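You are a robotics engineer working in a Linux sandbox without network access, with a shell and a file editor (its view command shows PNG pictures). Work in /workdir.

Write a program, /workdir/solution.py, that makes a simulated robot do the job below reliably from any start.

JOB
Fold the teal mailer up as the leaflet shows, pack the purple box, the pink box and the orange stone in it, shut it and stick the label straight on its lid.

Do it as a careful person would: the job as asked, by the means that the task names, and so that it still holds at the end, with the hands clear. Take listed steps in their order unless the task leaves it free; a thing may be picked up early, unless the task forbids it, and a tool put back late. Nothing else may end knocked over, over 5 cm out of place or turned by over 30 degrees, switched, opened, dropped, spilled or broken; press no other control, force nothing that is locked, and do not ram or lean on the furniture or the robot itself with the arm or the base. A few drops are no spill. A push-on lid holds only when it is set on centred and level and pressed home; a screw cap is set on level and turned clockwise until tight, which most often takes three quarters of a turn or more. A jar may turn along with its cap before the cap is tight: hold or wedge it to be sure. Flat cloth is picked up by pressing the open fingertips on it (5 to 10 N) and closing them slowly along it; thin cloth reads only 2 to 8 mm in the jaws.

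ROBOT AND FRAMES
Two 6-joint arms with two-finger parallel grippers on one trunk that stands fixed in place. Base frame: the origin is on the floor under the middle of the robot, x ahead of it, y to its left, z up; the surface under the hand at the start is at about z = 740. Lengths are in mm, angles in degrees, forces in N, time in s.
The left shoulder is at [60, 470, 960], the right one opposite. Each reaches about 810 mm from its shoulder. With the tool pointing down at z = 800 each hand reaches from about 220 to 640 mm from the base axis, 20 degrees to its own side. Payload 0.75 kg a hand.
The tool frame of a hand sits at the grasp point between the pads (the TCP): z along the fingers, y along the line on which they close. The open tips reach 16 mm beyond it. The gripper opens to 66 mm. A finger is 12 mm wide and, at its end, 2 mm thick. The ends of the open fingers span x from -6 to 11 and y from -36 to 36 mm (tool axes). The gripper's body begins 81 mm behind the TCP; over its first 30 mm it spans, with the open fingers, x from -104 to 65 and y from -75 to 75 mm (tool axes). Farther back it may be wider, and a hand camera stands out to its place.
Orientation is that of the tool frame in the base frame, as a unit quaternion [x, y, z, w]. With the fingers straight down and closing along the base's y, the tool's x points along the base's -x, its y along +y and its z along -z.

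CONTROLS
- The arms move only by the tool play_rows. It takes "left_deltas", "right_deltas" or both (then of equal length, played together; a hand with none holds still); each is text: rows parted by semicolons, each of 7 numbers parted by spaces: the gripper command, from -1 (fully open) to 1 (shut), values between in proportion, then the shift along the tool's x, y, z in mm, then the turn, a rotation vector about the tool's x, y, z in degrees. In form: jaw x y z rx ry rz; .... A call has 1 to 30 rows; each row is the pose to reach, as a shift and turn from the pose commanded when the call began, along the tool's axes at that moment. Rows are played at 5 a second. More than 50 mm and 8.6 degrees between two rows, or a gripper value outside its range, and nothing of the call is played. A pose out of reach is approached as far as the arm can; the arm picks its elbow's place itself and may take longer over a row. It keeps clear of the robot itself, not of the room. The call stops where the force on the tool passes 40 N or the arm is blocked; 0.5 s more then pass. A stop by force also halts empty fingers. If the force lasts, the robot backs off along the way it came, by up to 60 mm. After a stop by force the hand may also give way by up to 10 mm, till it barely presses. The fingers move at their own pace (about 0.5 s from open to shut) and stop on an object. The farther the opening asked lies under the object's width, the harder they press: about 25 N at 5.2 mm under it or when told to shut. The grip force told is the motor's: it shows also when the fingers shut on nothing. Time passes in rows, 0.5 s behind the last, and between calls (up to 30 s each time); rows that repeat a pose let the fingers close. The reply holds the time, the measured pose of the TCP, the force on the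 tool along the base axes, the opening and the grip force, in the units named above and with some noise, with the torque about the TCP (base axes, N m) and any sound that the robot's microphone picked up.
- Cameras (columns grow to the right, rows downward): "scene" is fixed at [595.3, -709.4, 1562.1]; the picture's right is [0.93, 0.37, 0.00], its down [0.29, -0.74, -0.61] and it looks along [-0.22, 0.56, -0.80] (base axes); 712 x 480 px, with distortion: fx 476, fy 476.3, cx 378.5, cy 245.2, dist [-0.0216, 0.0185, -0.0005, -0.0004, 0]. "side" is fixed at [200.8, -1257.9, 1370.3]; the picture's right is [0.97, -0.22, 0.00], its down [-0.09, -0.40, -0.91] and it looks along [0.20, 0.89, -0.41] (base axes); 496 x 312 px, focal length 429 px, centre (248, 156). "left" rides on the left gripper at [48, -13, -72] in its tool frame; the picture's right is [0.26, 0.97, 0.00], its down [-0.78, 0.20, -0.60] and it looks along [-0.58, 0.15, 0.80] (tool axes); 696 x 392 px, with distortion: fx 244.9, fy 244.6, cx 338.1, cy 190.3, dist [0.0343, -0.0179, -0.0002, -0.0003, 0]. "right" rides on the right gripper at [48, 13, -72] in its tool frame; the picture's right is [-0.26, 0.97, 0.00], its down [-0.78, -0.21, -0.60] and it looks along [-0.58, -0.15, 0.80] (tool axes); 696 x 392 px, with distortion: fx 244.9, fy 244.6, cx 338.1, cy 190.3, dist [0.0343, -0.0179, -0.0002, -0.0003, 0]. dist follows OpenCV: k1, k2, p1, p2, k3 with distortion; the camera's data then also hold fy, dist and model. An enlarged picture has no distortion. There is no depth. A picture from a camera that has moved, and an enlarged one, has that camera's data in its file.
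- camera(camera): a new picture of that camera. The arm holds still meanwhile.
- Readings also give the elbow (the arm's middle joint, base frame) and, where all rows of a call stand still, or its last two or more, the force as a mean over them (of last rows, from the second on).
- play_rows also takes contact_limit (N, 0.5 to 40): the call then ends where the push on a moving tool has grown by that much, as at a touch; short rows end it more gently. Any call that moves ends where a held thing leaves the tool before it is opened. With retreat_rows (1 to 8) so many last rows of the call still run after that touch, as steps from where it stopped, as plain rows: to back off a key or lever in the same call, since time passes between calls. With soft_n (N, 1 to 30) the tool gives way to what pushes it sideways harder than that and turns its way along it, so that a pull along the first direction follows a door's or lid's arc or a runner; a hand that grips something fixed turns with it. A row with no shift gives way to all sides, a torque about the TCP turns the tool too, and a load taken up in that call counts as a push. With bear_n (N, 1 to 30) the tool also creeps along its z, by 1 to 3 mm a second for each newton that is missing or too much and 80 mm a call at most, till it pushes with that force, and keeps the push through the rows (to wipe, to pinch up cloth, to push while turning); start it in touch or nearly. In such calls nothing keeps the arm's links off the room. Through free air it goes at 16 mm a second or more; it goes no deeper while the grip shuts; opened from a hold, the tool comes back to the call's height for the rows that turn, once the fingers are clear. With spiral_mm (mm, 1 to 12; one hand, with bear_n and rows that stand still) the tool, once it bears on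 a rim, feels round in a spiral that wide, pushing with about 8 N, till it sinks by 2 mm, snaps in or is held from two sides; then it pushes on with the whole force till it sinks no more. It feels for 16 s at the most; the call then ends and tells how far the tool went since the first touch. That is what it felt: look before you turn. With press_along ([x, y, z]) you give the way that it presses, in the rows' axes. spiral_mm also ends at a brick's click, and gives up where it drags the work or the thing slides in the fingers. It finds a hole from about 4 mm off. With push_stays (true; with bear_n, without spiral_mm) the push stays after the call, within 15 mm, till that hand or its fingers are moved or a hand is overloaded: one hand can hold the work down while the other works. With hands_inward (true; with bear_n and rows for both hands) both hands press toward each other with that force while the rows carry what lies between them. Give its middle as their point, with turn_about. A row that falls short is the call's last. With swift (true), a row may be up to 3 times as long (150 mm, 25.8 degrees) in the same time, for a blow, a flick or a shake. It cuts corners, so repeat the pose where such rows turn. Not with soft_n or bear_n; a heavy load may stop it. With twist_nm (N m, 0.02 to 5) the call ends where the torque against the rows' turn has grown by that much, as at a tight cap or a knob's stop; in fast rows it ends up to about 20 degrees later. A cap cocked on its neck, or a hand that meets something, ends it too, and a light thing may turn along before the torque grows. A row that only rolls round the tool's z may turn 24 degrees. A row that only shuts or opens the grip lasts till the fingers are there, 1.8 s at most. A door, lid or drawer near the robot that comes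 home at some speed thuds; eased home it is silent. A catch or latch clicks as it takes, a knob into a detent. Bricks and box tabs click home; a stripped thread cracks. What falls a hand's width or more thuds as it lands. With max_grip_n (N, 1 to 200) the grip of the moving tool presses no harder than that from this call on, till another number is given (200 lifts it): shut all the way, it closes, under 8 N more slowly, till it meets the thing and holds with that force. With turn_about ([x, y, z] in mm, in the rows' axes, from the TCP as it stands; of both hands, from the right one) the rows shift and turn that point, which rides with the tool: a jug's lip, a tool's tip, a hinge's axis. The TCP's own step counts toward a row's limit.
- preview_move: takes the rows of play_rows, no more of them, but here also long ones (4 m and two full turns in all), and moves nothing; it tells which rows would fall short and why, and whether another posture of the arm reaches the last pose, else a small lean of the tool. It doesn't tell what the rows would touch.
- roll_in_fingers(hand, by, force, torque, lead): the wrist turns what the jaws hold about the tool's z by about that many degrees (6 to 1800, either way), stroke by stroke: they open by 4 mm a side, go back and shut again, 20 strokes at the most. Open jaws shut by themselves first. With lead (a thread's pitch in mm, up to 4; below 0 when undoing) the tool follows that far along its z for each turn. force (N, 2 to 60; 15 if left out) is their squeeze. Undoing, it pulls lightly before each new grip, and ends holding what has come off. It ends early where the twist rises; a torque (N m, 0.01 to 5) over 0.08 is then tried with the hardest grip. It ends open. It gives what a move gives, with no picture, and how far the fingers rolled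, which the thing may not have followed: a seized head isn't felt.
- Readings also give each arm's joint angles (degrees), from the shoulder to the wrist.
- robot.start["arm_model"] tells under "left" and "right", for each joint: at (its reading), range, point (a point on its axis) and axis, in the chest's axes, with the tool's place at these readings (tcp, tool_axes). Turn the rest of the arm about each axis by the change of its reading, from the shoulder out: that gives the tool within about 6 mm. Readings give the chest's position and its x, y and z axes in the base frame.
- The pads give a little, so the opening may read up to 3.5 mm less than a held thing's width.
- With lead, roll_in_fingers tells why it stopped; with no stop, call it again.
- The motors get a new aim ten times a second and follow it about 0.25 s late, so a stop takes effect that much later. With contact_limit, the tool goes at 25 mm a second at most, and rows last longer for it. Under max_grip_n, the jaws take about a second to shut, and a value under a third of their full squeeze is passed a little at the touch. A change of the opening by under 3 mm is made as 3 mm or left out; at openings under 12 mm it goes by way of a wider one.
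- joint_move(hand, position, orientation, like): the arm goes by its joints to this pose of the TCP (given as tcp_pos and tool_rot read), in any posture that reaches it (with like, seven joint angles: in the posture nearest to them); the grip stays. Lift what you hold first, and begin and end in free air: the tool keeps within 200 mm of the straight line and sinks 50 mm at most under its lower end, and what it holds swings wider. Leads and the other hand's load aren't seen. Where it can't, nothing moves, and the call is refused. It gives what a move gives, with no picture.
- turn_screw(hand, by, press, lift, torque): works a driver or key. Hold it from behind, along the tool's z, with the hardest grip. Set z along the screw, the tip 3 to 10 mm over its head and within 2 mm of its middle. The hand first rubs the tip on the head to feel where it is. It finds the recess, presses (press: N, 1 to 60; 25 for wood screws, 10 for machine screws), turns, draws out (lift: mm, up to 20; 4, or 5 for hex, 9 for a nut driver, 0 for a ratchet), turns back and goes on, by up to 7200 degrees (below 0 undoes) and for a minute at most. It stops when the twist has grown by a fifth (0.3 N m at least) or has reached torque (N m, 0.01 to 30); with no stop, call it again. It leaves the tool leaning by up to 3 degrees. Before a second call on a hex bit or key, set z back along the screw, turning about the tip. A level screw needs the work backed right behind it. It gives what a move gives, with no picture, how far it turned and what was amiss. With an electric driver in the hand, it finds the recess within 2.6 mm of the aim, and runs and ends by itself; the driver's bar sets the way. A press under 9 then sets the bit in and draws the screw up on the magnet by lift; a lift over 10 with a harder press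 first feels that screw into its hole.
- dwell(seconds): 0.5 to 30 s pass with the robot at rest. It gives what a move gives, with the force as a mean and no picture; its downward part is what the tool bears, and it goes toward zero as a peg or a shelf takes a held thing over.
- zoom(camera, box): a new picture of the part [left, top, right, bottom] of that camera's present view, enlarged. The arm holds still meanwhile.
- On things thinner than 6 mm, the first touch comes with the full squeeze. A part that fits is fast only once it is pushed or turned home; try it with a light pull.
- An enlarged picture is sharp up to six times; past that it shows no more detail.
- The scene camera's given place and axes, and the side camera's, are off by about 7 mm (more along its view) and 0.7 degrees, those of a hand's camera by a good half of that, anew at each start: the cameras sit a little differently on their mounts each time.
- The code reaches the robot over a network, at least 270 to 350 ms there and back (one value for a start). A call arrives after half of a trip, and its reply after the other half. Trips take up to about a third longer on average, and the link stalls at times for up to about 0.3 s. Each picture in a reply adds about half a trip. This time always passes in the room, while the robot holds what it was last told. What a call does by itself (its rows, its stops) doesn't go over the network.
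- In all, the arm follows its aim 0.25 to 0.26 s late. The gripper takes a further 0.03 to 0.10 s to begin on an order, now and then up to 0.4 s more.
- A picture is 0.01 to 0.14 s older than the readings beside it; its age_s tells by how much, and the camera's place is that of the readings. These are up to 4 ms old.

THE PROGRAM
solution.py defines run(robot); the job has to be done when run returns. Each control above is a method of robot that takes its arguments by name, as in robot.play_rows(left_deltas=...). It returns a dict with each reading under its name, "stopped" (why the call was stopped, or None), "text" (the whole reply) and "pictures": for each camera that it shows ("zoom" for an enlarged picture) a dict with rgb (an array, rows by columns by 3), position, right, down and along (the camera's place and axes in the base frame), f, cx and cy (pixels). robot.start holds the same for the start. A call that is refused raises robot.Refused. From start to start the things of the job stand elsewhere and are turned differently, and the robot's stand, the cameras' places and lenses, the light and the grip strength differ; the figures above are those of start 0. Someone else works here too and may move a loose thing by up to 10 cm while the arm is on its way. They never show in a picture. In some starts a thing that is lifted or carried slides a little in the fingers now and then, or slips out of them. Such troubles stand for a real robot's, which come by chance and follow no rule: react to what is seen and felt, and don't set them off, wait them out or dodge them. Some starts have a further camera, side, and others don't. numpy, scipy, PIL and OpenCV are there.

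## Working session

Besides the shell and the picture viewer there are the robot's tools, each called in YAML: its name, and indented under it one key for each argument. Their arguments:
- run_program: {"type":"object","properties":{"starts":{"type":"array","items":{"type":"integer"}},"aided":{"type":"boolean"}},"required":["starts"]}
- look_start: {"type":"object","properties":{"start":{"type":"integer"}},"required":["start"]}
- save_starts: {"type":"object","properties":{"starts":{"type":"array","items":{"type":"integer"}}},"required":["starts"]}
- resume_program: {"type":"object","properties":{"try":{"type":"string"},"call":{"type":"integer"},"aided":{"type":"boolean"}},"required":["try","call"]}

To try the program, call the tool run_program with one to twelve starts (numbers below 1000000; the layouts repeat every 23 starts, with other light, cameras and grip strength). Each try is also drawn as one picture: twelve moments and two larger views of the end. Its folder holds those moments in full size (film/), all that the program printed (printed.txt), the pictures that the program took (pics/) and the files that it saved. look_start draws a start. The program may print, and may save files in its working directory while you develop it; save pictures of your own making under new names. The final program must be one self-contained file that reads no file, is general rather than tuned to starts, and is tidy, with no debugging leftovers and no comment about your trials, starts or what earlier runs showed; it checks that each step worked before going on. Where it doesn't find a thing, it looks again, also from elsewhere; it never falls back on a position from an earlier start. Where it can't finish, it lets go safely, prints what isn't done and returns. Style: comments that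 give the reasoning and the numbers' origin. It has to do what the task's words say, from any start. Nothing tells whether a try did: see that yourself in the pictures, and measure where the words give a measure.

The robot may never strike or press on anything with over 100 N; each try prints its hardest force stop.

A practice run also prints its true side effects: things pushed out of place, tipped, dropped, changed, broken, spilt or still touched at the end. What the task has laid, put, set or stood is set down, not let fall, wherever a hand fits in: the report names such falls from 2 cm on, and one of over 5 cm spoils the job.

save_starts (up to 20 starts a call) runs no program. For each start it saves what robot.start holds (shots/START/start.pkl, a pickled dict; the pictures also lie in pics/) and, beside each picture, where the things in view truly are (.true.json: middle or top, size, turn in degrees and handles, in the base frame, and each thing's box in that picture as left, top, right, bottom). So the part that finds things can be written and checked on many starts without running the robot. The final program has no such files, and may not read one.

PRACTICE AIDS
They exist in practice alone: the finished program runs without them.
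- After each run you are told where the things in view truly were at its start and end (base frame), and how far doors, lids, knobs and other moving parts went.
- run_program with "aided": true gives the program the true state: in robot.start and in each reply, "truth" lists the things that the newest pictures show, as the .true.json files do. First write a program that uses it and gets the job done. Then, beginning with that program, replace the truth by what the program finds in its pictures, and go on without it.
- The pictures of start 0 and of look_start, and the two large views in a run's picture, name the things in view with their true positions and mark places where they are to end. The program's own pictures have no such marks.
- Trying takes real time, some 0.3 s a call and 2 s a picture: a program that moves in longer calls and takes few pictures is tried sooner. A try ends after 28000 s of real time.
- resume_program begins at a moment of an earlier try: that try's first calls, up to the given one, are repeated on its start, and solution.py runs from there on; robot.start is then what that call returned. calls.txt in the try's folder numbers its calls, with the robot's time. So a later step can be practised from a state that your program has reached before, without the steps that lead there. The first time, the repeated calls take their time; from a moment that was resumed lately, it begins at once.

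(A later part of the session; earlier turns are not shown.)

```bash
cd /workdir; cat src/b_see.py src/c_cal.py
```

```text
# ---------------------------------------------------------------- pictures

class View:
    """A picture with its camera. p and R (right, down, along) are the best known true pose."""

    def __init__(self, picture):
        self.rgb = np.asarray(picture["rgb"])[..., :3]
        self.p = np.array(picture["position"], float)
        self.R = nearest_rotation(np.column_stack([picture["right"], picture["down"], picture["along"]]).astype(float))
        self.f = vec(picture["f"], picture.get("fy", picture["f"]))
        self.centre = vec(picture["cx"], picture["cy"]) - 0.5
        self.dist = np.array(picture.get("dist", np.zeros(5)), float)
        smooth = cv2.GaussianBlur(self.rgb.astype(np.float32), (0, 0), 0.6)
        red, green, blue = smooth[..., 0], smooth[..., 1], smooth[..., 2]
        # The card has half as much red as green and blue, under any of the lights; greys give 0.
        self.teal = (0.7 * green + 0.3 * blue - red) / (green + red + 30)
        self.bright = smooth.max(2)
        self.red = red

    def project(self, points, p=None, R=None):
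        local = (points - (self.p if p is None else p)) @ (self.R if R is None else R)
        depth = np.maximum(local[..., 2], 1e-3)
        x, y = local[..., 0] / depth, local[..., 1] / depth
        k1, k2, p1, p2, k3 = self.dist
        r = np.minimum(x * x + y * y, 3.2)       # beyond the picture's corners the polynomial folds back
        gain = 1 + r * (k1 + r * (k2 + r * k3))
        return np.stack([x * gain + 2 * p1 * x * y + p2 * (r + 2 * x * x),
                         y * gain + p1 * (r + 2 * y * y) + 2 * p2 * x * y], -1) * self.f + self.centre

    def rays(self, pixels):
        K = np.array([[self.f[0], 0, self.centre[0]], [0, self.f[1], self.centre[1]], [0, 0, 1]])
        flat = cv2.undistortPoints(np.asarray(pixels, float).reshape(-1, 1, 2), K, self.dist)[:, 0]
        return np.c_[flat, np.ones(len(flat))] @ self.R.T

    def on_plane(self, pixels, z):
        rays = self.rays(pixels)
        return self.p + rays * ((z - self.p[2]) / np.minimum(rays[:, 2:], -1e-3))


def sample(image, pixels):
    """Bilinear lookup; NaN outside the picture."""
    pixels = np.clip(pixels, -1e4, 1e4).astype(np.float32)
    shape = pixels.shape[:-1]
    if pixels.size == 0:
        return np.zeros(shape + image.shape[2:], np.float32)
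    grid = pixels if pixels.ndim == 3 else pixels.reshape(-1, 1, 2)
    found = cv2.remap(image.astype(np.float32, copy=False), grid, None, cv2.INTER_LINEAR, borderValue=(np.nan,) * 4)
    return found.reshape(shape + image.shape[2:])


# ---------------------------------------------------------------- the mailer

# The blank in its own frame: origin in the middle of the floor panel, X to the right along the
# box, Y towards the lid. Measured on rectified pictures of the flat card, which is 3 mm thick.
CARD = 3.0
HALF_X, HALF_Y, WALL = 93.3, 52.6, 58.0


def mirrored(half):
    return half + [(-x, y) for x, y in half[::-1] if x]


def panels():
    """name: (parent, a point on its crease, the way from the crease into the panel, outline)."""
    made = {
        "floor": (None, (0, 0), (0, 1), mirrored([(HALF_X, -HALF_Y), (HALF_X, HALF_Y)])),
        "front": ("floor", (0, -HALF_Y), (0, -1), mirrored([(0, -100), (7, -103), (10, -110), (91, -110), (91, -HALF_Y)])),
        "back": ("floor", (0, HALF_Y), (0, 1), mirrored([(91, HALF_Y), (91, 111.5)])),
        "lid": ("back", (0, 110.7), (0, 1), mirrored([(83, 111.5), (83, 213)])),
        "flap": ("lid", (0, 211.7), (0, 1), mirrored([(78, 213), (78, 240), (76, 250), (71, 257.5), (63, 262.5), (54, 264)])),
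    }
    ear = [(91, 55), (135, 55), (139.5, 59), (139.5, 93), (114, 108), (91, 108.5)]
    for s, tag in ((-1, "L"), (1, "R")):
        for name, parent, crease, outline in (
                ("front ear", "front", 90.0, [(x, -y) for x, y in ear]),
                ("back ear", "back", 90.0, ear),
                ("wing", "lid", 82.0, [(83, 113), (100, 118.5), (110, 126.5), (120, 139), (132, 157), (132, 189), (83, 205)]),
                ("outer", "floor", HALF_X, [(HALF_X, -54), (152.5, -54), (152.5, 54), (HALF_X, 54)]),
                ("top", "outer " + tag, 151.3, [(152.5, -50), (158.2, -49.7), (158.2, 49.7), (152.5, 50)]),
                ("inner", "top " + tag, 158.2, [(158.2, -49.7), (215.2, -46.7), (215.2, 46.7), (158.2, 49.7)])):
            made[f"{name} {tag}"] = (parent, (s * crease, 0), (s, 0), [(s * x, y) for x, y in outline])
    return {name: (parent, vec(*at, 0), vec(*way, 0), np.array(outline, float))
            for name, (parent, at, way, outline) in made.items()}


PANELS = panels()


def rim_samples():
    """Points every 4 mm round each panel: panel name, point, outward normal, and whether the edge is cut."""
    found = {}
    for name, (_, _, _, outline) in PANELS.items():
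        turn = np.sign(cv2.contourArea(outline.astype(np.float32), True))
        points, normals = [], []
        for a, b in zip(outline, np.roll(outline, -1, 0)):
            length = np.linalg.norm(b - a)
            if length >= 7:
                along = (b - a) / length
                for t in np.linspace(2.5, length - 2.5, max(1, int(length / 4))):
                    points.append(np.r_[a + along * t, 0])
                    normals.append(vec(along[1], -along[0], 0) * turn)
        found[name] = np.array(points), np.array(normals)
    return found


RIMS = rim_samples()


class Mailer:
    """Where the mailer lies and how far each crease is folded."""

    def __init__(self, x, y, yaw, angles=None):
        self.x, self.y, self.yaw = x, y, yaw
        self.angles = dict(angles or {name: 0.0 for name in PANELS if name != "floor"})

    def copy(self, **changes):
        made = Mailer(self.x, self.y, self.yaw, self.angles)
        made.__dict__.update(changes)
        return made

    def folded(self, angles):
        return Mailer(self.x, self.y, self.yaw, {**self.angles, **angles})

    @property
    def axes(self):
        return about_z(self.yaw)

    def at(self, x, y, z):
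        """A point of the box's frame (z above the table) in the robot's frame."""
        return self.axes @ vec(x, y, z) + vec(self.x, self.y, TABLE)

    def local(self, point):
        return (np.asarray(point, float) - vec(self.x, self.y, TABLE)) @ self.axes

    def frames(self):
        """For each panel the rotation and shift that take the flat blank's mid-plane to its place."""
        frames = {"floor": (self.axes, vec(self.x, self.y, TABLE + CARD / 2))}
        for name, (parent, crease, way, _) in PANELS.items():
            if parent:
                R, t = frames[parent]
                fold = turned(cross(way, UP) * self.angles[name])
                frames[name] = (R @ fold, t + R @ (crease - fold @ crease))
        return frames

    def on(self, name, x, y, z=0.0):
        """Where the blank's point (x, y) on this panel is, z off its mid-plane towards the inner face."""
        R, t = self.frames()[name]
        return R @ vec(x, y, z) + t


def inside(outline, points):
    """Which of the 2D points lie in the polygon."""
    a, b = outline, np.roll(outline, -1, 0)
    x, y = points[:, :1], points[:, 1:2]
    straddles = (a[:, 1] > y) != (b[:, 1] > y)
    with np.errstate(divide="ignore", invalid="ignore"):
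        beyond = x < a[:, 0] + (y - a[:, 1]) * (b[:, 0] - a[:, 0]) / (b[:, 1] - a[:, 1])
    return (straddles & beyond).sum(1) % 2 == 1


def card_along(frames, eye, points):
    """How far along the ray from the eye through each point (1 = the point) the first panel lies."""
    first = np.full(len(points), np.inf)
    for name, (R, t) in frames.items():
        origin, rays = (eye - t) @ R, (points - eye) @ R
        outline = PANELS[name][3]
        for face in (-CARD / 2, CARD / 2):
            with np.errstate(divide="ignore", invalid="ignore"):
                reach = (face - origin[2]) / rays[:, 2]
            hits = origin[:2] + rays[:, :2] * reach[:, None]
            near = np.flatnonzero((reach > 0) & (reach < first) & (hits > outline.min(0)).all(1) & (hits < outline.max(0)).all(1))
            near = near[inside(outline, hits[near])]
            first[near] = reach[near]
    return first


def outline_points(mailer, view, p, R):
    """The points of the card's faces that lie on its outline in this view.

    Returns their panel's name, their place on the blank, their pixels and the outline's normal there."""
    frames = mailer.frames()
    names, spots, points, normals, tangents = [], [], [], [], []
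    for name, (Q, t) in frames.items():
        rim, out = RIMS[name]
        rim = rim + UP * CARD / 2 * np.sign((p - t) @ Q[:, 2])
        names += [name] * len(rim)
        spots.append(rim)
        points.append(rim @ Q.T + t)
        normals.append(out @ Q.T)
        tangents.append(np.cross(out, UP) @ Q.T)
    names, spots, points, normals, tangents = np.array(names), *map(np.vstack, (spots, points, normals, tangents))
    pixels = view.project(points, p, R)
    height, width = view.teal.shape
    keep = ((points - p) @ R[:, 2] > 25) & (pixels > 4).all(1) & (pixels < (width - 5, height - 5)).all(1)
    names, spots, points, normals, tangents, pixels = (a[keep] for a in (names, spots, points, normals, tangents, pixels))
    sight = points - p
    sight /= np.linalg.norm(sight, axis=1)[:, None]
    side = np.cross(tangents, sight)
    side /= np.linalg.norm(side, axis=1)[:, None] + 1e-9
    facing = (side * normals).sum(1)
    side *= np.sign(facing)[:, None]
    keep = (np.abs(facing) > 0.15) & np.isinf(card_along(frames, p, points + 4 * side))
    along = view.project(points + 0.5 * tangents, p, R) - pixels
    across = np.c_[along[:, 1], -along[:, 0]] / (np.linalg.norm(along, axis=1)[:, None] + 1e-9)
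    across *= np.sign((across * (view.project(points + 0.5 * side, p, R) - pixels)).sum(1))[:, None]
    return names[keep], spots[keep], pixels[keep], across[keep]


def teal_edges(view, pixels, across, reach):
    """Along each normal the nearest strong step from teal to something that is not the (black) robot."""
    steps = np.arange(-reach - 4, reach + 4.1, 0.5)
    line = pixels[:, None] + across[:, None] * steps[None, :, None]
    teal, red = sample(view.teal, line), sample(view.red, line)
    drop = np.nan_to_num(teal[:, 6:-10] - teal[:, 10:-6])
    clean = (teal[:, 2:-14] > 0.13) & (teal[:, 14:-2] < 0.08) & (red[:, 16:] > 62)
    rank = np.where(clean, drop * (1 - 0.4 * np.abs(steps[8:-8]) / reach), 0)
    best, rows = rank.argmax(1), np.arange(len(pixels))
    window = np.clip(best[:, None] + np.arange(-3, 4), 0, drop.shape[1] - 1)
    weight = np.maximum(drop[rows[:, None], window], 0) ** 2 + 1e-9
    offset = (weight * steps[8:-8][window]).sum(1) / weight.sum(1)
    return pixels + across * offset[:, None], rank[rows, best] > 0.05


def fit_mailer(mailer, views, loose, camera_sigma, reaches=(24, 14, 8, 5, 3, 3)):
    """Fit the mailer's outline to the views.

    loose maps "x", "y", "yaw" and crease names to how far each may be off (one sigma); each camera may be
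    off by camera_sigma (mm, degrees). Returns the fitted mailer, the cameras' poses, and details of the fit."""
    keys = list(loose)
    sigma = np.r_[[loose[k] for k in keys], np.tile(np.repeat(camera_sigma, 3), len(views))]
    x = np.zeros(len(sigma))

    def state(x):
        made = mailer.copy()
        for key, change in zip(keys, x):
            if key in made.angles:
                made.angles[key] += change
            else:
                setattr(made, key, getattr(made, key) + change)
        shifts = x[len(keys):].reshape(-1, 6)
        return made, [(v.p + d[:3], turned(d[3:]) @ v.R) for v, d in zip(views, shifts)]

    def misses(x, matches):
        made, poses = state(x)
        frames = made.frames()
        out = []
        for view, pose, (groups, spots, target, across) in zip(views, poses, matches):
            points = np.empty_like(spots)
            for name, rows in groups.items():
                points[rows] = spots[rows] @ frames[name][0].T + frames[name][1]
            out.append(((view.project(points, *pose) - target) * across).sum(1))
        return np.concatenate(out)

    for reach in reaches:
        made, poses = state(x)
        matches, expected = [], 0
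        for view, pose in zip(views, poses):
            names, spots, pixels, across = outline_points(made, view, *pose)
            target, seen = teal_edges(view, pixels, across, reach)
            expected += int((sample(view.red, pixels + 3 * across) > 62).sum() + (sample(view.teal, pixels + 3 * across) > 0.13).sum())
            groups = {name: np.flatnonzero(names[seen] == name) for name in set(names[seen])}
            matches.append((groups, spots[seen], target[seen], across[seen]))
        scale = max(0.7, reach / 5)
        for _ in range(2):
            miss = misses(x, matches)
            J = np.column_stack([(misses(x + d, matches) - miss) / 0.02 for d in 0.02 * np.eye(len(x))])
            # Neighbouring points err alike, so a point counts as much as a pixel error of twice the scale.
            weight = 1 / (1 + (miss / scale) ** 2) / (2 * scale) ** 2
            information = (J.T * weight) @ J
            x = x - np.linalg.solve(information + np.diag(sigma ** -2.0), (J.T * weight) @ miss + x / sigma ** 2)
    good = int((np.abs(misses(x, matches)) < 1.5).sum())
    spread = np.sqrt(np.diag(np.linalg.inv(information + np.diag(sigma ** -2.0))))
    return (*state(x), dict(good=good, share=good / max(expected, 1), information=information, spread=dict(zip(keys, spread))))


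# ---------------------------------------------------------------- finding the blank, calibrating the arms

def plan_view(view, image, z, cell, x_range=(100, 900), y_range=(-800, 700)):
    """An image laid out on a level plane: rows run along x, columns along y."""
    x, y = np.meshgrid(np.arange(*x_range, cell), np.arange(*y_range, cell), indexing="ij")
    points = np.stack([x, y, np.full(x.shape, z)], -1).astype(float)
    ahead = (points - view.p) @ view.R[:, 2] > 0.45 * np.linalg.norm(points - view.p, axis=-1)
    return sample(image, np.where(ahead[..., None], view.project(points), -99)), points


def find_blank(views):
    """Search every place and turn for the flat blank. Returns it and the share of it that was matched."""
    cell, half = 5, 60
    evidence = 0
    for view in views:
        teal, points = plan_view(view, view.teal, TABLE + CARD, cell)
        red = plan_view(view, view.red, TABLE + CARD, cell)[0]
        evidence = evidence + np.where(teal > 0.13, 1.0, np.where(red > 75, -1.0, 0.0))
    evidence = np.clip(evidence, -1, 1).astype(np.float32)
    best = (-np.inf, None)
    for yaw in range(0, 360, 4):
        shape = np.zeros((2 * half + 1,) * 2, np.uint8)
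        for _, _, _, outline in PANELS.values():
            cv2.fillPoly(shape, [np.round((outline @ about_z(yaw)[:2, :2].T)[:, ::-1] / cell + half).astype(np.int32)], 1)
        template = 2.0 * shape - cv2.dilate(shape, np.ones((9, 9), np.uint8))
        score = cv2.filter2D(evidence, -1, template.astype(np.float32), borderType=cv2.BORDER_CONSTANT)
        at = np.unravel_index(score.argmax(), score.shape)
        if score[at] / shape.sum() > best[0]:
            best = (score[at] / shape.sum(), Mailer(*points[at][:2], wrap(yaw)))
    return best[1], best[0]


def finger_wire(opening):
    """Points on the outline of the last 25 mm of both fingers, as the hand camera sees them, and points just past them."""
    edges = (((12.4, 12.8, -9), (7.2, 2.2, 16), 7), ((7.2, 0, 16), (-2.5, 0, 16), 3), ((-2.5, 0, 16), (-11.1, 2.3, -9), 7))
    points, beyond = [], []
    for s in (-1, 1):
        for a, b, count in edges:
            a, b = (vec(v[0], s * (v[1] + opening / 2), v[2]) for v in (a, b))
            for f in np.linspace(0.15, 0.85, count) if count > 3 else (0.35, 0.55, 0.75):
                points.append(a + (b - a) * f)
                beyond.append(points[-1] + 0.3 * s * unit(b - a))
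    return np.array(points), np.array(beyond)


def camera_seat(arm, views):
    """How far the hand camera sits from its nominal place, from the open fingers' outline in its pictures."""
    view = views[0]
    image = np.mean([v.bright for v in views], 0)       # the fingers stay, the background averages out
    points, beyond = finger_wire(66)

    def pixels(shift):
        return view.project(points - shift, arm.lens, arm.lens_axes)

    along = view.project(beyond, arm.lens, arm.lens_axes) - pixels(0)
    out = np.c_[-along[:, 1], along[:, 0]] / np.linalg.norm(along, axis=1)[:, None]
    grid = np.stack(np.meshgrid(*[np.arange(-13.0, 14)] * 3), -1).reshape(-1, 1, 3)
    tone = np.log(image + 15)
    contrast = np.clip(sample(tone, pixels(grid) + 2 * out) - sample(tone, pixels(grid) - 2 * out), -0.5, 0.7)
    shift = grid[np.argmax(contrast.mean(1) - 2e-4 * (grid[:, 0] ** 2).sum(1)), 0]
    steps = np.arange(-4, 4.1, 0.25)
    for _ in range(3):
        line = sample(image, pixels(shift)[:, None] + out[:, None] * steps[None, :, None])
        rise = np.maximum(line[:, 8:] - line[:, :-8], 0) ** 4 + 1e-6
        target = pixels(shift) + out * ((rise * steps[4:-4]).sum(1) / rise.sum(1))[:, None]
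        shift = least_squares(lambda d: np.r_[((pixels(d) - target) * out).sum(1), 0.05 * d], shift, loss="soft_l1", f_scale=0.4).x
    return shift


class Sighting:
    """A hand camera's pose relative to the mailer, with the arm's readings at that moment."""

    def __init__(self, arm, mailer, pose, information):
        self.side, self.q, self.way, self.load = arm.side, arm.q.copy(), arm.way.copy(), arm.load_signs(arm.q)
        self.p, self.R = mailer.local(pose[0]), mailer.axes.T @ pose[1]
        into = np.kron(np.eye(2), mailer.axes)
        # What the error model leaves unexplained is about 0.7 mm and 0.15 degrees.
        covariance = np.linalg.inv(into.T @ information @ into + 1e-4 * np.eye(6)) + np.diag([0.5] * 3 + [0.02] * 3)
        self.whiten = np.linalg.cholesky(np.linalg.inv(covariance)).T


def calibrate(arms, mailer, sightings, seats):
    """Fit both arms' errors and the mailer's place to the sightings. Returns the mailer and each sighting's misfit."""
    sigma = {side: ERROR_SIGMA.copy() for side in SIDES}
    prior = {side: np.zeros(30) for side in SIDES}
    for side, seat in seats.items():
        prior[side][SEAT][:3], sigma[side][SEAT][:3] = seat, 0.4

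    def misses(side, error, place):
        placed = Mailer(*place)
        out = [(error - prior[side]) / sigma[side]]
        for s in sightings:
            if s.side == side:
                p, R = arms[side].camera_pose(s.q, error, s.way, s.load)
                out.append(s.whiten @ np.r_[placed.local(p) - s.p, np.degrees(cv2.Rodrigues(placed.axes.T @ R @ s.R.T)[0].ravel())])
        return np.concatenate(out)

    x = np.r_[arms["left"].error, arms["right"].error, mailer.x, mailer.y, mailer.yaw]
    for _ in range(4):
        normal, gradient, misfit = np.eye(63) * 1e-4, np.zeros(63), []
        for k, side in enumerate(SIDES):
            columns = np.r_[30 * k:30 * k + 30, 60:63]
            own = x[columns]
            miss = misses(side, own[:30], own[30:])
            J = np.column_stack([(misses(side, (own + d)[:30], (own + d)[30:]) - miss) / 0.01 for d in 0.01 * np.eye(33)])
            size = np.sqrt((miss[30:].reshape(-1, 6) ** 2).mean(1))
            weight = np.r_[np.ones(30), np.repeat(1 / np.maximum(size / 1.5, 1), 6)]
            normal[np.ix_(columns, columns)] += (J.T * weight) @ J
            gradient[columns] += (J.T * weight) @ miss
            misfit += list(size)
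        x = x - np.linalg.solve(normal, gradient)
    arms["left"].error, arms["right"].error = x[:30], x[30:60]
    return mailer.copy(x=x[60], y=x[61], yaw=x[62]), np.array(misfit)


class Eyes(Rig):
    """The robot with its cameras."""

    def __init__(self, robot):
        super().__init__(robot)
        self.fixed = {}          # the fixed cameras' corrected poses
        self.mailer = None

    def look(self, camera, box=None):
        if box is None:
            view = View(self.call("camera", camera=camera)["pictures"][camera])
        else:
            view = View(self.call("zoom", camera=camera, box=[int(v) for v in box])["pictures"]["zoom"])
        if camera in SIDES:
            view.p, view.R = self.arms[camera].camera_pose(self.arms[camera].q)
        elif camera in self.fixed:
            view.p, view.R = self.fixed[camera]
        return view

    def rest(self, side):
        """The hand's station beside the work, high and out of the cameras' way."""
        return vec(300, 400 * self.arms[side].sign, 1000), tool_axes(-UP, vec(0, 1, 0)), -1

    def sight(self, side, sightings):
        """Take a hand picture of the flat blank and note where it was taken from."""
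        arm, view = self.arms[side], self.look(side)
        wide = sum(s.side == side for s in sightings) < 3
        tries = [self.mailer] + ([find_blank([view])[0]] if wide else [])
        fits = [(fit_mailer(m, [view], {}, (12, 4), (40, 28, 20, 14, 8, 5, 3, 3) if wide else (20, 14, 8, 5, 3, 3)), m) for m in tries]
        (_, poses, fit), placed = max(fits, key=lambda f: f[0][2]["good"])
        if fit["good"] >= 60 and fit["share"] > 0.6:
            sightings.append(Sighting(arm, placed, poses[0], fit["information"]))
        return view, fit
```

```bash
cd /workdir; cat src/d_shape.py src/e_fold.py
```

```text
# ---------------------------------------------------------------- keeping the hands clear

class Solid:
    """A convex body, given as rings of four corners each."""

    def __init__(self, rings):
        rings = np.array(rings, float)
        self.planes = np.unique(ConvexHull(rings.reshape(-1, 3)).equations.round(4), axis=0)
        edges = [(r[k], r[k - 1]) for r in rings for k in range(4)] + [(a[k], b[k]) for a, b in zip(rings, rings[1:]) for k in range(4)]
        self.points = np.unique(np.vstack([np.linspace(a, b, int(np.linalg.norm(b - a) / 22) + 2) for a, b in edges]).round(2), axis=0)

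    def distance(self, points):
        return (points @ self.planes[:, :3].T + self.planes[:, 3]).max(1)


def hand_part(*sections):
    """From rectangular sections: depth behind the fingertips, x from, x to, y from, y to."""
    return Solid([[(x0, y0, -d), (x1, y0, -d), (x1, y1, -d), (x0, y1, -d)] for d, x0, x1, y0, y1 in sections])


# Measured on pictures of the gripper; the origin is the point between the fingertips' ends.
FINGER = hand_part((0, -4.8, 4.9, 0, 2.2), (30, -16, 14, 0, 14), (65, -28, 28, 0, 25), (90, -28, 28, 0, 25))
PALM = (hand_part((88, -32, 28, -75, 75), (125, -32, 28, -75, 75)),       # rail
        hand_part((125, -37, 33, -35, 35), (245, -37, 33, -35, 35)),      # motor and wrist
        hand_part((86, 28, 64, -26, 26), (122, 28, 64, -26, 26)),         # the camera in use
        hand_part((100, -114, -32, -26, 26), (165, -114, -32, -26, 26)))  # the stalk opposite
PALM_POINTS = np.vstack([part.points for part in PALM])


def hand_points(station):
    """Points on the palm and on the fingers of a hand at this station."""
    tip, R, jaw = station
    finger = FINGER.points + (0, 16.5 * (1 - jaw), 0)
    return PALM_POINTS @ R.T + tip, np.vstack([finger, finger * (1, -1, 1)]) @ R.T + tip


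def hand_distance(station, points, fingers=True):
    """How near the points come to the hand, or to its palm alone."""
    tip, R, jaw = station
    local = (points - tip) @ R
    local = local[(np.abs(local - (-25, 0, -120)) < (140, 125, 175)).all(1)]
    if not len(local):
        return 50.0
    parts = [part.distance(local).min() for part in PALM]
    if fingers:
        parts.append(FINGER.distance(np.c_[local[:, 0], np.abs(local[:, 1]) - 16.5 * (1 - jaw), local[:, 2]]).min())
    return min(parts)


def surface_samples(name):
    outline = PANELS[name][3]
    grid = np.stack(np.meshgrid(*[np.arange(a + 8, b, 18) for a, b in zip(outline.min(0), outline.max(0))]), -1).reshape(-1, 2)
    grid = grid[inside(outline, grid)]
    return np.vstack([RIMS[name][0][::2], np.c_[grid, np.zeros(len(grid))]])


SURFACES = {name: surface_samples(name) for name in PANELS}


def card_points(mailer, names=PANELS):
    frames = mailer.frames()
    return np.vstack([SURFACES[name] @ frames[name][0].T + frames[name][1] for name in names])


class Surroundings:
    """What a hand has to keep clear of: the table, the robot's own plate, things, card that stands up, the other hand."""

    def __init__(self, things, mailer, touched=(), others=()):
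        self.things, self.others = things, others
        card = card_points(mailer, [name for name in PANELS if name not in touched])
        self.points = np.vstack([card[card[:, 2] > TABLE + 8]] + [thing.points for thing in things])

    def clearance(self, station):
        palm, fingers = hand_points(station)
        hand = np.vstack([palm, fingers])
        # The plate that carries the arms ends at x = 175 and is 833 high.
        gaps = [palm[:, 2].min() - TABLE - CARD, np.maximum(hand[:, 0] - 175, hand[:, 2] - 833).min(), hand_distance(station, self.points)]
        gaps += [thing.distance(hand).min() for thing in self.things]
        gaps += [min(hand_distance(other, hand), hand_distance(station, np.vstack(hand_points(other)))) - 4 for other in self.others]
        return min(gaps)


def other_side(side):
    return SIDES[side == "left"]


def some(stations, count=5):
    return [stations[k] for k in np.unique(np.linspace(0, len(stations) - 1, count).round().astype(int))]


class Hands(Eyes):
    """The robot, choosing among ways to hold its hands and finding paths between them."""

    things = ()

    def station(self, side):
        return self.arms[side].aim() + (self.arms[side].jaw,)

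    def go(self, side, stations, **options):
        return self.move(**{side: stations}, **options)

    def around(self, side, touched=(), mailer=None, others=None):
        others = [self.station(other_side(side))] if others is None else others
        return Surroundings(self.things, mailer or self.mailer, touched, others)

    def best(self, side, options, around):
        """Of (cost, stations) pairs the one that is cheapest once tight reach and clearance are charged for."""
        arm, ranked = self.arms[side], []
        for cost, stations in options:
            q, room = arm.postures(stations)
            if room.min() > 0 and np.abs(np.diff(q, axis=0)).max(initial=0) < 100:
                ranked.append((cost + max(0, 30 - room.min()) ** 2 / 30 + np.abs(q[:, 5]).max() / 60, len(ranked), stations))
        found = (np.inf, None)
        for cost, _, stations in sorted(ranked):
            if cost >= found[0]:
                break
            gap = min(around.clearance(station) for station in some(stations))
            cost += max(0, 20 - gap) ** 2 / 6 if gap > 3 else np.inf
            if cost < found[0]:
                found = (cost, stations)
        return found

    def choose(self, side, options, around, purpose):
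        stations = self.best(side, options, around)[1]
        if stations is None:
            raise GiveUp(f"the {side} hand has no room to {purpose}")
        return stations

    def travel(self, side, goal, settle=0):
        """Go from one free place to another by the joints, over whatever stands between."""
        arm, around, start = self.arms[side], self.around(side), self.station(side)
        enough = min(25, around.clearance(start) - 2, around.clearance(goal) - 2)
        paths = []
        for height in (0, 40, 80, 130, 190, 250):
            ends = []
            for tip, R, jaw in (start, goal):
                raised = [(tip + UP * height + unit((arm.points[1] - tip) * (1, 1, 0)) * back, R, jaw) for back in range(0, height + 1, 20)]
                room = arm.postures(raised)[1]
                ends.append(raised[np.argmax(np.minimum(room, 3))])
            q = arm.postures([start] + ends + [goal])[0]
            rows = []
            for a, b, jaw in zip(q, q[1:], (start[2], goal[2], goal[2])):
                count = int(np.ceil(np.abs((b - a) / (3, 3, 4, 7, 6, 7)).max() + 1e-6))
                rows += [(a + (b - a) * f, jaw) for f in np.arange(1, count + 1) / count]
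            poses = [arm.true_pose(q, way=np.zeros(6)) + (jaw,) for q, jaw in rows[::2]]
            paths.append((min(around.clearance((tcp + R @ TIP, R, jaw)) for tcp, R, jaw in poses), rows))
            if paths[-1][0] >= enough:
                break
        rows = max(paths, key=lambda path: path[0])[1]
        rows[-1] = (arm.posture(*goal[:2], rows[-1][0])[0], goal[2])
        done = self.play({side: rows})
        if done and settle and self.lag(side) > 1.2:
            done = self.play({side: rows[-1:]}, from_reading=True)
        return done

    def park(self, side):
        self.travel(side, self.rest(side))


# ---------------------------------------------------------------- folding

SHUT, OPEN = 1.0, -1.0
TAGS = {"L": -1, "R": 1}


def branch(name):
    """A panel with all that hang on it."""
    return [name] + [n for child, (parent, *_) in PANELS.items() if parent == name for n in branch(child)]


def leaning(out, lean, slant=0.0, roll=0.0):
    """Tool axes: the fingers down and closing along out, the wrist leaning towards out, then slanted round it."""
    return turned(out * slant) @ tool_axes(-UP * cosd(lean) - out * sind(lean), out) @ about_z(roll)


def low_corner(R, width=2.2):
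    """How far a fingertip's lowest corner lies under its middle."""
    return 5 * abs(R[2, 0]) + width * abs(R[2, 1])


def backed(station, distance, jaw=None):
    """The station drawn back along the fingers."""
    return station[0] - distance * station[1][:, 2], station[1], station[2] if jaw is None else jaw


def raised(station, height):
    return (station[0] + UP * height,) + tuple(station[1:])


class Edge:
    """A free edge of the flat blank: the panel that folds, a point of its crease, the way out, and how far the edge is."""

    def __init__(self, mailer, name, along):
        _, crease, out, _ = PANELS[name]
        self.name = name
        self.length = {"front": 57.4, "outer": 121.9}.get(name.split(" ")[0], 49.5)
        self.crease, self.out = mailer.at(*(crease + along * np.abs(cross(out, UP)))), mailer.axes @ out

    def way(self, angle):
        return self.out * cosd(angle) + UP * sind(angle)

    def at(self, radius, angle, off=0.0):
        """A point off the panel's outer face."""
        return self.crease + UP * CARD / 2 + radius * self.way(angle) + (CARD / 2 + off) * self.way(angle - 90)


def edges(mailer, name):
    """Places to work on a panel's edge: the middle of an ear's straight end, both sides of the front wall's notch."""
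    return [Edge(mailer, name, along) for along in ((-38, 38) if name == "front" else (75,) if "ear" in name else (-25, 0, 25))]


class Folder(Hands):
    # ------------------------------------------------------------ raking up a flat edge

    def rake_ways(self, mailer, name):
        for edge in edges(mailer, name):
            for slant in (0, -10, 10, -20, 20, -30, 30):
                for roll in (0, 180):
                    for tilt in (38, 30, 24):
                        yield abs(slant) * 0.4 + (38 - tilt), self.rake_stations(edge, slant, roll, tilt)

    @staticmethod
    def rake_stations(edge, slant, roll, tilt):
        def grip(opening, rise):
            """The outer tip on the table just beyond the edge, and the inner one this far above the card."""
            R = leaning(edge.out, np.degrees(np.arcsin((CARD + rise) / opening)), slant, roll)
            outer = edge.at(edge.length + 2.5, 0) + UP * low_corner(R)
            return outer - R[:, 1] * np.sign(R[:, 1] @ edge.out) * opening / 2, R, jaw_for(opening)

        start, axis = grip(66, 0.6), cross(edge.out, UP)
        closing = [grip(66 - 3.2 * k, 0.3 - 0.3 * k) for k in range(1, 8)]
        tip, R, jaw = closing[3]
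        return [raised(start, 45), start] + closing + [(edge.crease + turned(axis * tilt) @ (tip - edge.crease), turned(axis * tilt) @ R, jaw)]

    def rake(self, side, name):
        """Pinch a flat panel between a fingertip at its edge and one pressing near its crease, and tip it up."""
        arm = self.arms[side]
        above, start, *closing, end = self.choose(side, self.rake_ways(self.mailer, name), self.around(side), "lift an edge")
        self.travel(side, above)
        self.go(side, [raised(start, 7)], settle=1)
        self.go(side, [start, arm.pushing(start, -3 * UP)], step=3, free=False)
        self.note(side, "down")
        # The hand levels out as the jaws close, until the inner tip drags the edge against the outer one.
        for station in closing:
            self.go(side, [arm.pushing(station, -3 * UP)] * 2, free=False, max_grip_n=6)
            if arm.opening > 33 * (1 - station[2]) + 0.8 and self.reply[side + "_gripper_force"] > 3.5:
                break
        self.note(side, "in")
        edge, swing = edges(self.mailer, name)[0], turn_of(end[1] @ closing[3][1].T)
        hinge = edge.crease + edge.out * (2.5 + min(edge.length - arm.opening, 0)) + UP * CARD
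        turns = [turned(unit(swing) * a) for a in np.r_[1, 2, 3.5, np.arange(5, np.linalg.norm(swing) + 1, 2.5)]]
        path = [(hinge + Q @ (station[0] - hinge), Q @ station[1], jaw_for(arm.opening - 6)) for Q in turns]
        self.go(side, [arm.pushing(s, -4 * UP) for s in path], free=False)
        self.note(side, "up", True)
        self.go(side, [backed(path[-1], 0, OPEN)] * 2 + [backed(path[-1], 45, OPEN)], free=False, max_grip_n=200)
        self.mailer = self.mailer.folded({name: 10})

    # ------------------------------------------------------------ holding the blank

    def press_ways(self, side, mailer):
        home = unit((self.arms[side].points[1] - mailer.at(0, 0, 0)) * (1, 1, 0))
        for x in (-70, 0, 70):
            for y in (-30, 30):
                for lean in (25, 10, 40):
                    for roll in (0, 90, -90):
                        station = (mailer.at(x, y, CARD + 2), leaning(home, lean, 0, roll), SHUT)
                        yield abs(lean - 25) / 5, [raised(station, 60), station]

    def press_floor(self, side, work):
        above, station = self.choose(side, self.press_ways(side, self.mailer), self.around(side, others=some(work)), "hold the blank down")
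        self.travel(side, above)
        self.go(side, [raised(station, 8)])
        self.go(side, [station, self.arms[side].pushing(station, -2 * UP)], step=3, free=False)
        self.note(side, "press")

    def lift_off(self, side):
        tip, R = self.arms[side].tip()
        self.go(side, [(tip, R), (tip + UP * 70, R)], free=False)

    def pinch_ways(self, side, mailer, name):
        """Ways to take an upright panel from above, 18 mm under its top edge."""
        upright = mailer.folded({name: 90})
        normal = upright.frames()[name][0][:, 2]
        spots = [(x, -92) for x in (-65, -40, 40, 65)] if name == "front" else [(TAGS[name[-1]] * 122, 84)]
        for spot in spots:
            for slant in (0, -15, 15, -30, 30):
                for roll in (0, 180):
                    station = (upright.on(name, *spot), leaning(normal, 0, slant, roll), jaw_for(40))
                    yield abs(slant) / 8, [backed(station, 55), station]

    def pinch(self, side, name, work=()):
        arm = self.arms[side]
        around = self.around(side, branch(name), others=some(work, 8) or None)
        above, station = self.choose(side, self.pinch_ways(side, self.mailer, name), around, "take hold of the blank")
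        self.travel(side, above)
        self.go(side, [station], step=15, settle=1)
        self.go(side, [station[:2] + (SHUT,)] * 4, max_grip_n=200)
        self.note(side, "pinch")
        return 1.0 < arm.opening < 6

    def let_go(self, side):
        station = self.station(side)
        self.go(side, [backed(station, 0, jaw_for(40))] * 2 + [backed(station, 55, jaw_for(40))], step=20)

    # ------------------------------------------------------------ folding a panel that lies on the table

    def sweep_ways(self, mailer, name, peak):
        for edge in edges(mailer, name):
            for lean in (30, 18, 7):
                for slant in (0, -15, 15, -30, 30):
                    for roll in (0, 180):
                        yield (30 - lean) / 2 + abs(slant) / 5, self.sweep_stations(edge, peak, leaning(edge.out, lean, slant, roll))

    @staticmethod
    def sweep_stations(edge, peak, R):
        def tip(radius, angle):
            at = edge.at(radius, angle, 1.0) + UP * low_corner(R)
            return at + UP * max(0, TABLE + 3 + low_corner(R) - at[2]), R, SHUT

        length = edge.length
        arc = [tip(length - np.interp(a, [0, 30], [7, 14]), a) for a in np.linspace(0, peak, int(peak * length / 500) + 2)]
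        return [raised(tip(length + 14, 0), 45), tip(length + 10, 0)] + arc

    def sweep(self, side, name, peak, lifter=None):
        """Slip the shut fingers under a panel's edge and push it over to this angle."""
        above, outside, under, *arc = self.choose(side, self.sweep_ways(self.mailer, name, peak), self.around(side, branch(name)), "fold " + name)
        self.travel(side, above)
        if lifter:
            held = self.station(lifter)
            self.go(lifter, [raised(held, 35)], step=12)
        self.go(side, [outside], step=15, settle=1)
        self.go(side, [under], step=4, free=False)
        self.note(side, "under", True)
        if lifter:
            self.move(**{lifter: [held], side: arc[:1]}, step=10, free=False)
        self.go(side, arc, step=10, free=False)
        self.note(side, "peak", True)
        rest = 0.56 * (peak - 6.5)
        back = arc[:int(len(arc) * max(rest - 15, 0) / peak):-1]
        edge = edges(self.mailer, name)[0]
        clear = (back[-1][0] + 26 * edge.way(rest - 15),) + back[-1][1:]
        self.go(side, back + [clear, raised(clear, 40)], step=15)
        self.mailer = self.mailer.folded({name: rest})

    # ------------------------------------------------------------ folding an ear of the upright front wall

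    def ear_ways(self, mailer, name, peak):
        upright = mailer.folded({"front": 90})
        for turn in range(0, 360, 45):
            R = leaning(about_z(turn) @ mailer.axes[:, 0], 0)
            # Where it meets the ear's top edge, the pair of shut fingers is about 22 mm thick.
            arc = [(upright.folded({name: a}).on(name, TAGS[name[-1]] * 120, -88, -12.5), R, SHUT) for a in np.linspace(-25, peak, 14)]
            yield 0, [raised(arc[0], 50)] + arc

    def turn_ear(self, side, name, peak):
        above, *arc = self.choose(side, self.ear_ways(self.mailer, name, peak), self.around(side, branch("front")), "fold " + name)
        self.travel(side, above)
        self.go(side, arc[:1], step=15)
        self.go(side, arc[1:], step=10, free=False)
        self.note(side, "peak", True)
        rest = 0.56 * (peak - 6.5)
        back = arc[:int(len(arc) * (rest + 5) / (peak + 25)) - 1:-1]
        self.go(side, back + [raised(back[-1], 50)], step=15)
        self.mailer = self.mailer.folded({name: rest})
```

```bash
cd /workdir; cat src/z_dev.py; cat build.py dry.py L; cat x.py; sed -n '/^def run/,$p' runs/036_start22/solution.py; echo ------; sed -n '/^def run/,$p' runs/008_start22/solution.py
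```

```text
# ---------------------------------------------------------------- development only
import pickle, os, time, traceback
np.set_printoptions(precision=1, suppress=True, linewidth=220)
LOG = open('log.txt', 'a', buffering=1)
def log(*a): print(*a, file=LOG)
_call = Rig.call
def _counted(self, name, **k):
    r = _call(self, name, **k)
    self.n = getattr(self, 'n', 0) + 1
    if r.get('stopped') or 'out of reach' in r['text'] or 'microphone' in r['text'] or 'sound' in r['text']:
        log('  !', self.n, [l for l in r['text'].split('\n') if not l.startswith(('left_', 'right_', 'chest', 't:')) and 'allow a turn' not in l])
    if 'truth' in r:
        self.truth = getattr(self, 'truth', {})
        for t in r['truth']: self.truth[t['name'].replace('teal mailer ', '')] = dict(t, n=self.n)
    return r
Rig.call = _counted
def save(job, name):
    d = {k: v for k, v in job.__dict__.items() if k not in ('robot', 'reply', 'arms', 'mailer')}
    d['arms'] = {s: a.__dict__ for s, a in job.arms.items()}; d['mailer'] = job.mailer and job.mailer.__dict__
    pickle.dump(d, open(f'ck_{name}.pkl', 'wb')); log('CHECKPOINT', name, 'call', job.n)
def restore(cls, robot, path):
    d = pickle.load(open('/workdir/runs/' + path, 'rb')); job = cls.__new__(cls); job.__dict__.update(d); job.robot = robot; job.reply = robot.start
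    job.arms = {}
    for s, a in d['arms'].items():
        job.arms[s] = Arm.__new__(Arm); job.arms[s].__dict__.update(a)
    if d['mailer']: job.mailer = Mailer(0, 0, 0); job.mailer.__dict__.update(d['mailer'])
    return job
def angles(job, tag=''):
    T = job.truth; m = T.get('teal mailer')
    log(job.n, tag, 'T:', m['centre'], m['yaw'], m['tilt'], {k.replace('left ', 'L').replace('right ', 'R').replace(' wall', ''): round(t['now']) for k, t in T.items() if 'now' in t and t['n'] == job.n and abs(t['now']) > 1})
def snap(job, tag='', side=None, centre=None, size=200):
    if side: v = job.look(side)
    else:
        if not hasattr(job, 'scene0'): w = job.look('scene'); job.scene0 = (w.p, w.R, w.f, w.centre)
        p, R, f, c = job.scene0; q = ((job.mailer.at(0, 20, 40) if centre is None else centre) - p) @ R; u = q[:2] / q[2] * f + c; h = size * f[0] / q[2]
        v = job.look('scene', [max(0, u[0] - h), max(0, u[1] - h * .7), min(712, u[0] + h), min(480, u[1] + h * .7)])
    os.makedirs('s', exist_ok=True); cv2.imwrite(f's/{job.n:04d}_{tag}.png', v.rgb[..., ::-1])
    if hasattr(job, 'truth'): angles(job, tag)
    return v
def state(job, side, tag=''):
    a = job.arms[side]; t, R = a.tip()
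    log(job.n, tag, side[0], 'tip', job.mailer.local(t), 'lag', job.mailer.axes.T @ (t - a.aim()[0]), 'F', job.mailer.axes.T @ a.force, 'q', a.q.round(), 'o', a.opening)
def H(J, z, y): return J.mailer.axes @ tool_axes(z, y)
def F(J, p, R, which=0, o=0): return (J.mailer.at(*p) - which * o / 2 * R[:, 1], R, jaw_for(o))
def retruth(J):
    m=J.truth['teal mailer']; J.mailer.x,J.mailer.y=m['centre'][:2]; J.mailer.yaw=m['yaw']
def pick(J,side,p,z,y):
    """of the two rolls, the one with the wrist nearest its middle"""
    a=J.arms[side]; best=None
    for s in (1,-1):
        R=H(J,z,s*np.array(y,float)); q,m=a.posture(J.mailer.at(*p),R,a.q)
        c=m*50+abs(q[5])
        if best is None or c<best[0]: best=(c,R)
    return best[1]

def face(J,z,x):
    z=unit(z); return H(J,z,cross(z,np.array(x,float)))

def note(J,side,tag,pic=False):
    a=J.arms[side]; t,R=a.tip(); m=J.mailer
    A,B=sorted((m.local(t+s*R[:,1]*a.opening/2) for s in (1,-1)),key=lambda p:-np.hypot(*p[:2])); o=J.arms['left' if side=='right' else 'right']
    log(J.n,tag,'A',A,'B',B,'F',m.axes.T@a.force,'o',a.opening,J.reply.get(side+'_gripper_force'),'other',round(np.linalg.norm(o.force)))
    if pic: snap(J,tag,side)
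Folder.note=note
def peer(J,side,eye,target,roll,q0):
    a=J.arms[side]; al=unit(target-eye)
    r=unit(cross(al,UP)); C=np.column_stack([r,cross(al,r),al])@about_z(roll); R=C@a.lens_axes.T
    tip=eye-R@a.lens+R@TIP; q,m=a.posture(tip+UP*100,R,np.array(q0,float)); assert m<2
    J.play({side:[(a.q_aim+(q-a.q_aim)*f,-1) for f in np.linspace(0,1,30)[1:]]}); J.go(side,[(tip,R)],settle=1)
def closeup(J,side,point,size,tag):
    a=J.arms[side]; p,R=a.camera_pose(a.q); q=(point-p)@R; u=q[:2]/q[2]*245+(338,190); h=size*245/q[2]
    v=J.look(side,[u[0]-h,u[1]-h*.56,u[0]+h,u[1]+h*.56]); os.makedirs('s',exist_ok=True)
    im=v.rgb[..., ::-1]
    if v.R[2,1]>0: im=im[::-1,::-1]
    cv2.imwrite(f's/{J.n:04d}_{tag}.png',im); angles(J,tag)
TN={'front':'front wall','back':'back wall','lid':'lid','flap':'flap'}
for t,w in (('L','left'),('R','right')):
    TN.update({f'front ear {t}':f'{w} front ear',f'back ear {t}':f'{w} back ear',f'outer {t}':f'{w} outer wall',f'top {t}':f'{w} wall top',f'inner {t}':f'{w} inner wall',f'wing {t}':f'{w} lid wing'})
def see(J,tag,side=None):
    snap(J,tag,side)
    if 'DRY' in globals(): return
    retruth(J)
    for k,v in TN.items():
        if v in J.truth and 'now' in J.truth[v] and J.truth[v]['n']==J.n: J.mailer.angles[k]=J.truth[v]['now']
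_best=Hands.best
def _logged(self,side,options,around):
    r=_best(self,side,options,around)
    if r[1] and not getattr(self,'quiet',0):
        q,room=self.arms[side].postures(r[1]); R=self.mailer.axes.T@r[1][1][1]
        log('   best',side,round(r[0],1),'room',round(room.min()),'gap',round(min(around.clearance(s) for s in some(r[1]))),'at',self.mailer.local(r[1][1][0]).round(),'z',R[:,2].round(2).tolist(),'x',R[:,0].round(1).tolist())
    return r
Hands.best=_logged
import sys,glob
src=''.join(open(f).read() for f in sorted(glob.glob('/workdir/src/[a-y]_*.py')))
if len(sys.argv)>1: src+=open('/workdir/src/z_dev.py').read()+'\n'+open(sys.argv[1]).read()
compile(src,'solution.py','exec'); open('/workdir/solution.py','w').write(src)
"""dry run of solution.py on an ideal robot (no physics): catches crashes and reach problems"""
import runpy,pickle,sys,os,numpy as np,shutil
from scipy.spatial.transform import Rotation
shutil.rmtree('/tmp/dry',ignore_errors=True); os.makedirs('/tmp/dry'); os.chdir('/tmp/dry')
G=runpy.run_path('/workdir/solution.py'); G=G['run'].__globals__
START=pickle.load(open('/workdir/shots/%s/start.pkl'%(sys.argv[1] if len(sys.argv)>1 else 22),'rb'))
class Fake:
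    Refused=RuntimeError; start=START; dry=True
jobs=[]
def call(self,name,**k):
    self.n=getattr(self,'n',0)+1; r=dict(START,stopped=None,text=''); r.pop('truth',None)
    if name in('camera','zoom'): r['pictures']=dict(r['pictures'],zoom=r['pictures'][k['camera']])
    for t in ('left_deltas','right_deltas'):
        if t in k:
            rows=np.array([[float(v) for v in x.split()] for x in k[t].split(';')]); assert len(rows)<=30
            self.rows=getattr(self,'rows',0)+len(rows)
    self.reply=r; return r
G['Rig'].call=call
send=G['Rig'].send
def send2(self,rows,options):
    ok=send(self,rows,options)
    for s in rows:
        a=self.arms[s]; a.q=a.q_aim.copy(); a.way=np.zeros(6); a.tcp,a.tcp_axes=a.chain(a.q)[:2]; a.opening=max(33*(1-a.jaw),2.4)
    return ok
G['Rig'].send=send2
G['angles']=lambda *a,**k:None
G['DRY']=True
try: G['run'](Fake()); print('dry run ok')
finally:
    if '-v' in sys.argv: print(open('log.txt').read())
#!/bin/bash
# last run: log + montage of snaps
d=$(ls -d /workdir/runs/* | tail -1); echo $d; cat $d/log.txt | cut -c1-${W:-330}; tail -5 $d/printed.txt
ls $d/s/*.png >/dev/null 2>&1 && python3 /workdir/mont.py ${1:-4} ${2:-400} $d/s/*.png
def run(robot):
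    J=restore(Folder,robot,'026_start22/ck_placed.pkl'); retruth(J)
    rng=np.random.default_rng(1); D=[]; send=Rig.send
    def send2(self,rows,options):
        q0={s:self.arms[s].q.copy() for s in rows}; c0={s:self.arms[s].q_command.copy() for s in rows}
        ok=send(self,rows,options)
        for s in rows: a=self.arms[s]; D.append(dict(side=s,q0=q0[s],c0=c0[s],cmd=np.array([r[1] for r in rows[s]]),aim=a.q_aim.copy(),q=a.q.copy(),F=a.force.copy(),ok=ok,t=self.reply['t']))
        return ok
    Rig.send=send2
    for side in SIDES:
        a=J.arms[side]; n=0
        while n<14:
            p=J.mailer.at(-a.sign*rng.uniform(-40,220),rng.uniform(-100,110),rng.uniform(115,150)); R=leaning(about_z(rng.uniform(0,360))[:,0],rng.uniform(0,30),0,rng.uniform(0,360))
            if a.postures([(p,R)])[1][0]<25: continue
            n+=1; J.travel(side,(p,R,1))
            for k in range(5):
                d=unit(rng.normal(size=3))*rng.choice([4,10,20,30]); d=vec(0,0,-25) if k==0 else d
                if a.postures([(p+d,R)])[1][0]<5 or p[2]+d[2]<815: continue
                p=p+d; J.go(side,[(p,R)],step=rng.choice([4,10,15]),free=False)
            if n%4==0:
                q=a.q.copy(); J.call('dwell',seconds=3); log('creep',(a.q-q).round(2).tolist())
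        J.park(side)
    pickle.dump((D,{s:a.__dict__ for s,a in J.arms.items()}),open('D.pkl','wb'))
    if 'DRY' in globals(): return
    a=J.arms['right']
    for lean,roll in ((0,0),(0,90),(0,-90),(18,0),(30,0),(30,90),(30,-90),(45,0)):
      for y,z in ((-40,745),(-150,790)):
        R=leaning(vec(-1,0,0),lean,0,roll); tcp,Q=a.command
        P=[vec(x,y,z)-R@TIP for x in range(400,190,-10)]
        t=robot.preview_move(right_deltas='; '.join(' '.join(f'{v:.2f}' for v in np.r_[1,Q.T@(p-tcp),turn_of(Q.T@R)]) for p in [P[0]+UP*150]+P))['text']
        log(lean,roll,y,z,[round(np.maximum(h[:,0]-175,h[:,2]-833).min()) for h in [np.vstack(hand_points((p+R@TIP,R,1))) for p in P]][4::2],t[:330].replace('\n',' '))
def run(robot):
    J=restore(Folder,robot,'026_start22/ck_placed.pkl'); retruth(J)
    work=lambda side,name,peak: J.best(side,J.sweep_ways(J.mailer,name,peak),J.around(side,branch(name),others=[]))[1]
    ear=lambda side,name,peak: J.best(side,J.ear_ways(J.mailer,name,peak),J.around(side,branch('front'),others=[]))[1]
    J.rake('left','back ear L'); see(J,'raked','left')
    J.press_floor('right',work('left','back ear L',158))
    J.sweep('left','back ear L',158); see(J,'ear','left')
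    J.lift_off('right'); J.park('right')
    J.pinch('left','back ear L',work('right','front',162))
    J.sweep('right','front',162,'left'); see(J,'front')
    J.park('right'); J.let_go('left')
    save(J,'front')
    J.pinch('left','front',work('right','back ear R',158)+ear('right','front ear R',158))
    J.sweep('right','back ear R',158,'left'); see(J,'ear')
    J.turn_ear('right','front ear R',158); see(J,'fear')
    J.sweep('right','outer R',30,'left'); see(J,'side')
    J.let_go('left'); J.park('left')
    J.pinch('right','front',ear('left','front ear L',158))
    J.turn_ear('left','front ear L',158); see(J,'fear')
    J.sweep('left','outer L',30,'right'); see(J,'side')
    J.let_go('right'); J.park('right'); J.park('left'); see(J,'end'); save(J,'flat')
------
def run(robot):
    J=Eyes(robot)
    J.move(left=[J.rest('left')],right=[J.rest('right')],step=40,turn=7)
    v=J.look('scene'); J.mailer,sc=find_blank([v]); log(J.mailer.x,J.mailer.y,J.mailer.yaw,sc)
    S=[]; seats={}
    for side in SIDES:
        a=J.arms[side]; s=a.sign; views=[]
        c=J.mailer.at(0,20,0); out=unit(np.r_[(c-a.points[0])[:2],0]); lat=cross(UP,out)*s
        # back from centre, height, lean out, lean across, roll
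        for back,h,lo,la,roll in [(90,230,5,0,0),(60,150,15,-20,40),(60,110,35,-25,0),(20,110,35,25,10),(50,120,10,30,-50),(40,100,25,0,-100),(-10,100,15,-30,90),(-20,90,30,10,150),(100,90,0,0,50)]:
            z=unit(-UP+out*np.tan(np.radians(lo))+lat*np.tan(np.radians(la)))
            R=tool_axes(z,cross(UP,out))@turned([0,0,s*roll])
            try: J.move(**{side:[(c-out*back+UP*h,R)]},step=40,turn=7)
            except GiveUp as e: log(e); continue
            t=time.time(); v,fit=J.sight(side,S); views.append(v)
            if len(views)==3: seats[side]=camera_seat(a,views)
            if len(views)<=3: J.mailer,mis=calibrate(J.arms,J.mailer,S,seats)
            log(side,fit['good'],round(fit['share'],2),a.q.round(),a.tip()[0]-a.aim()[0],round(time.time()-t,1))
        seats[side]=camera_seat(a,views)
        J.mailer,mis=calibrate(J.arms,J.mailer,S,seats)
        log(side,mis,a.error.round(2).tolist(),a.trail.round(2).tolist())
        J.move(**{side:[(c-out*100+UP*200,R),J.rest(side)]},step=40,turn=7)
    log(J.mailer.x,J.mailer.y,J.mailer.yaw)
    snap(J,'cal'); save(J,'cal')
```

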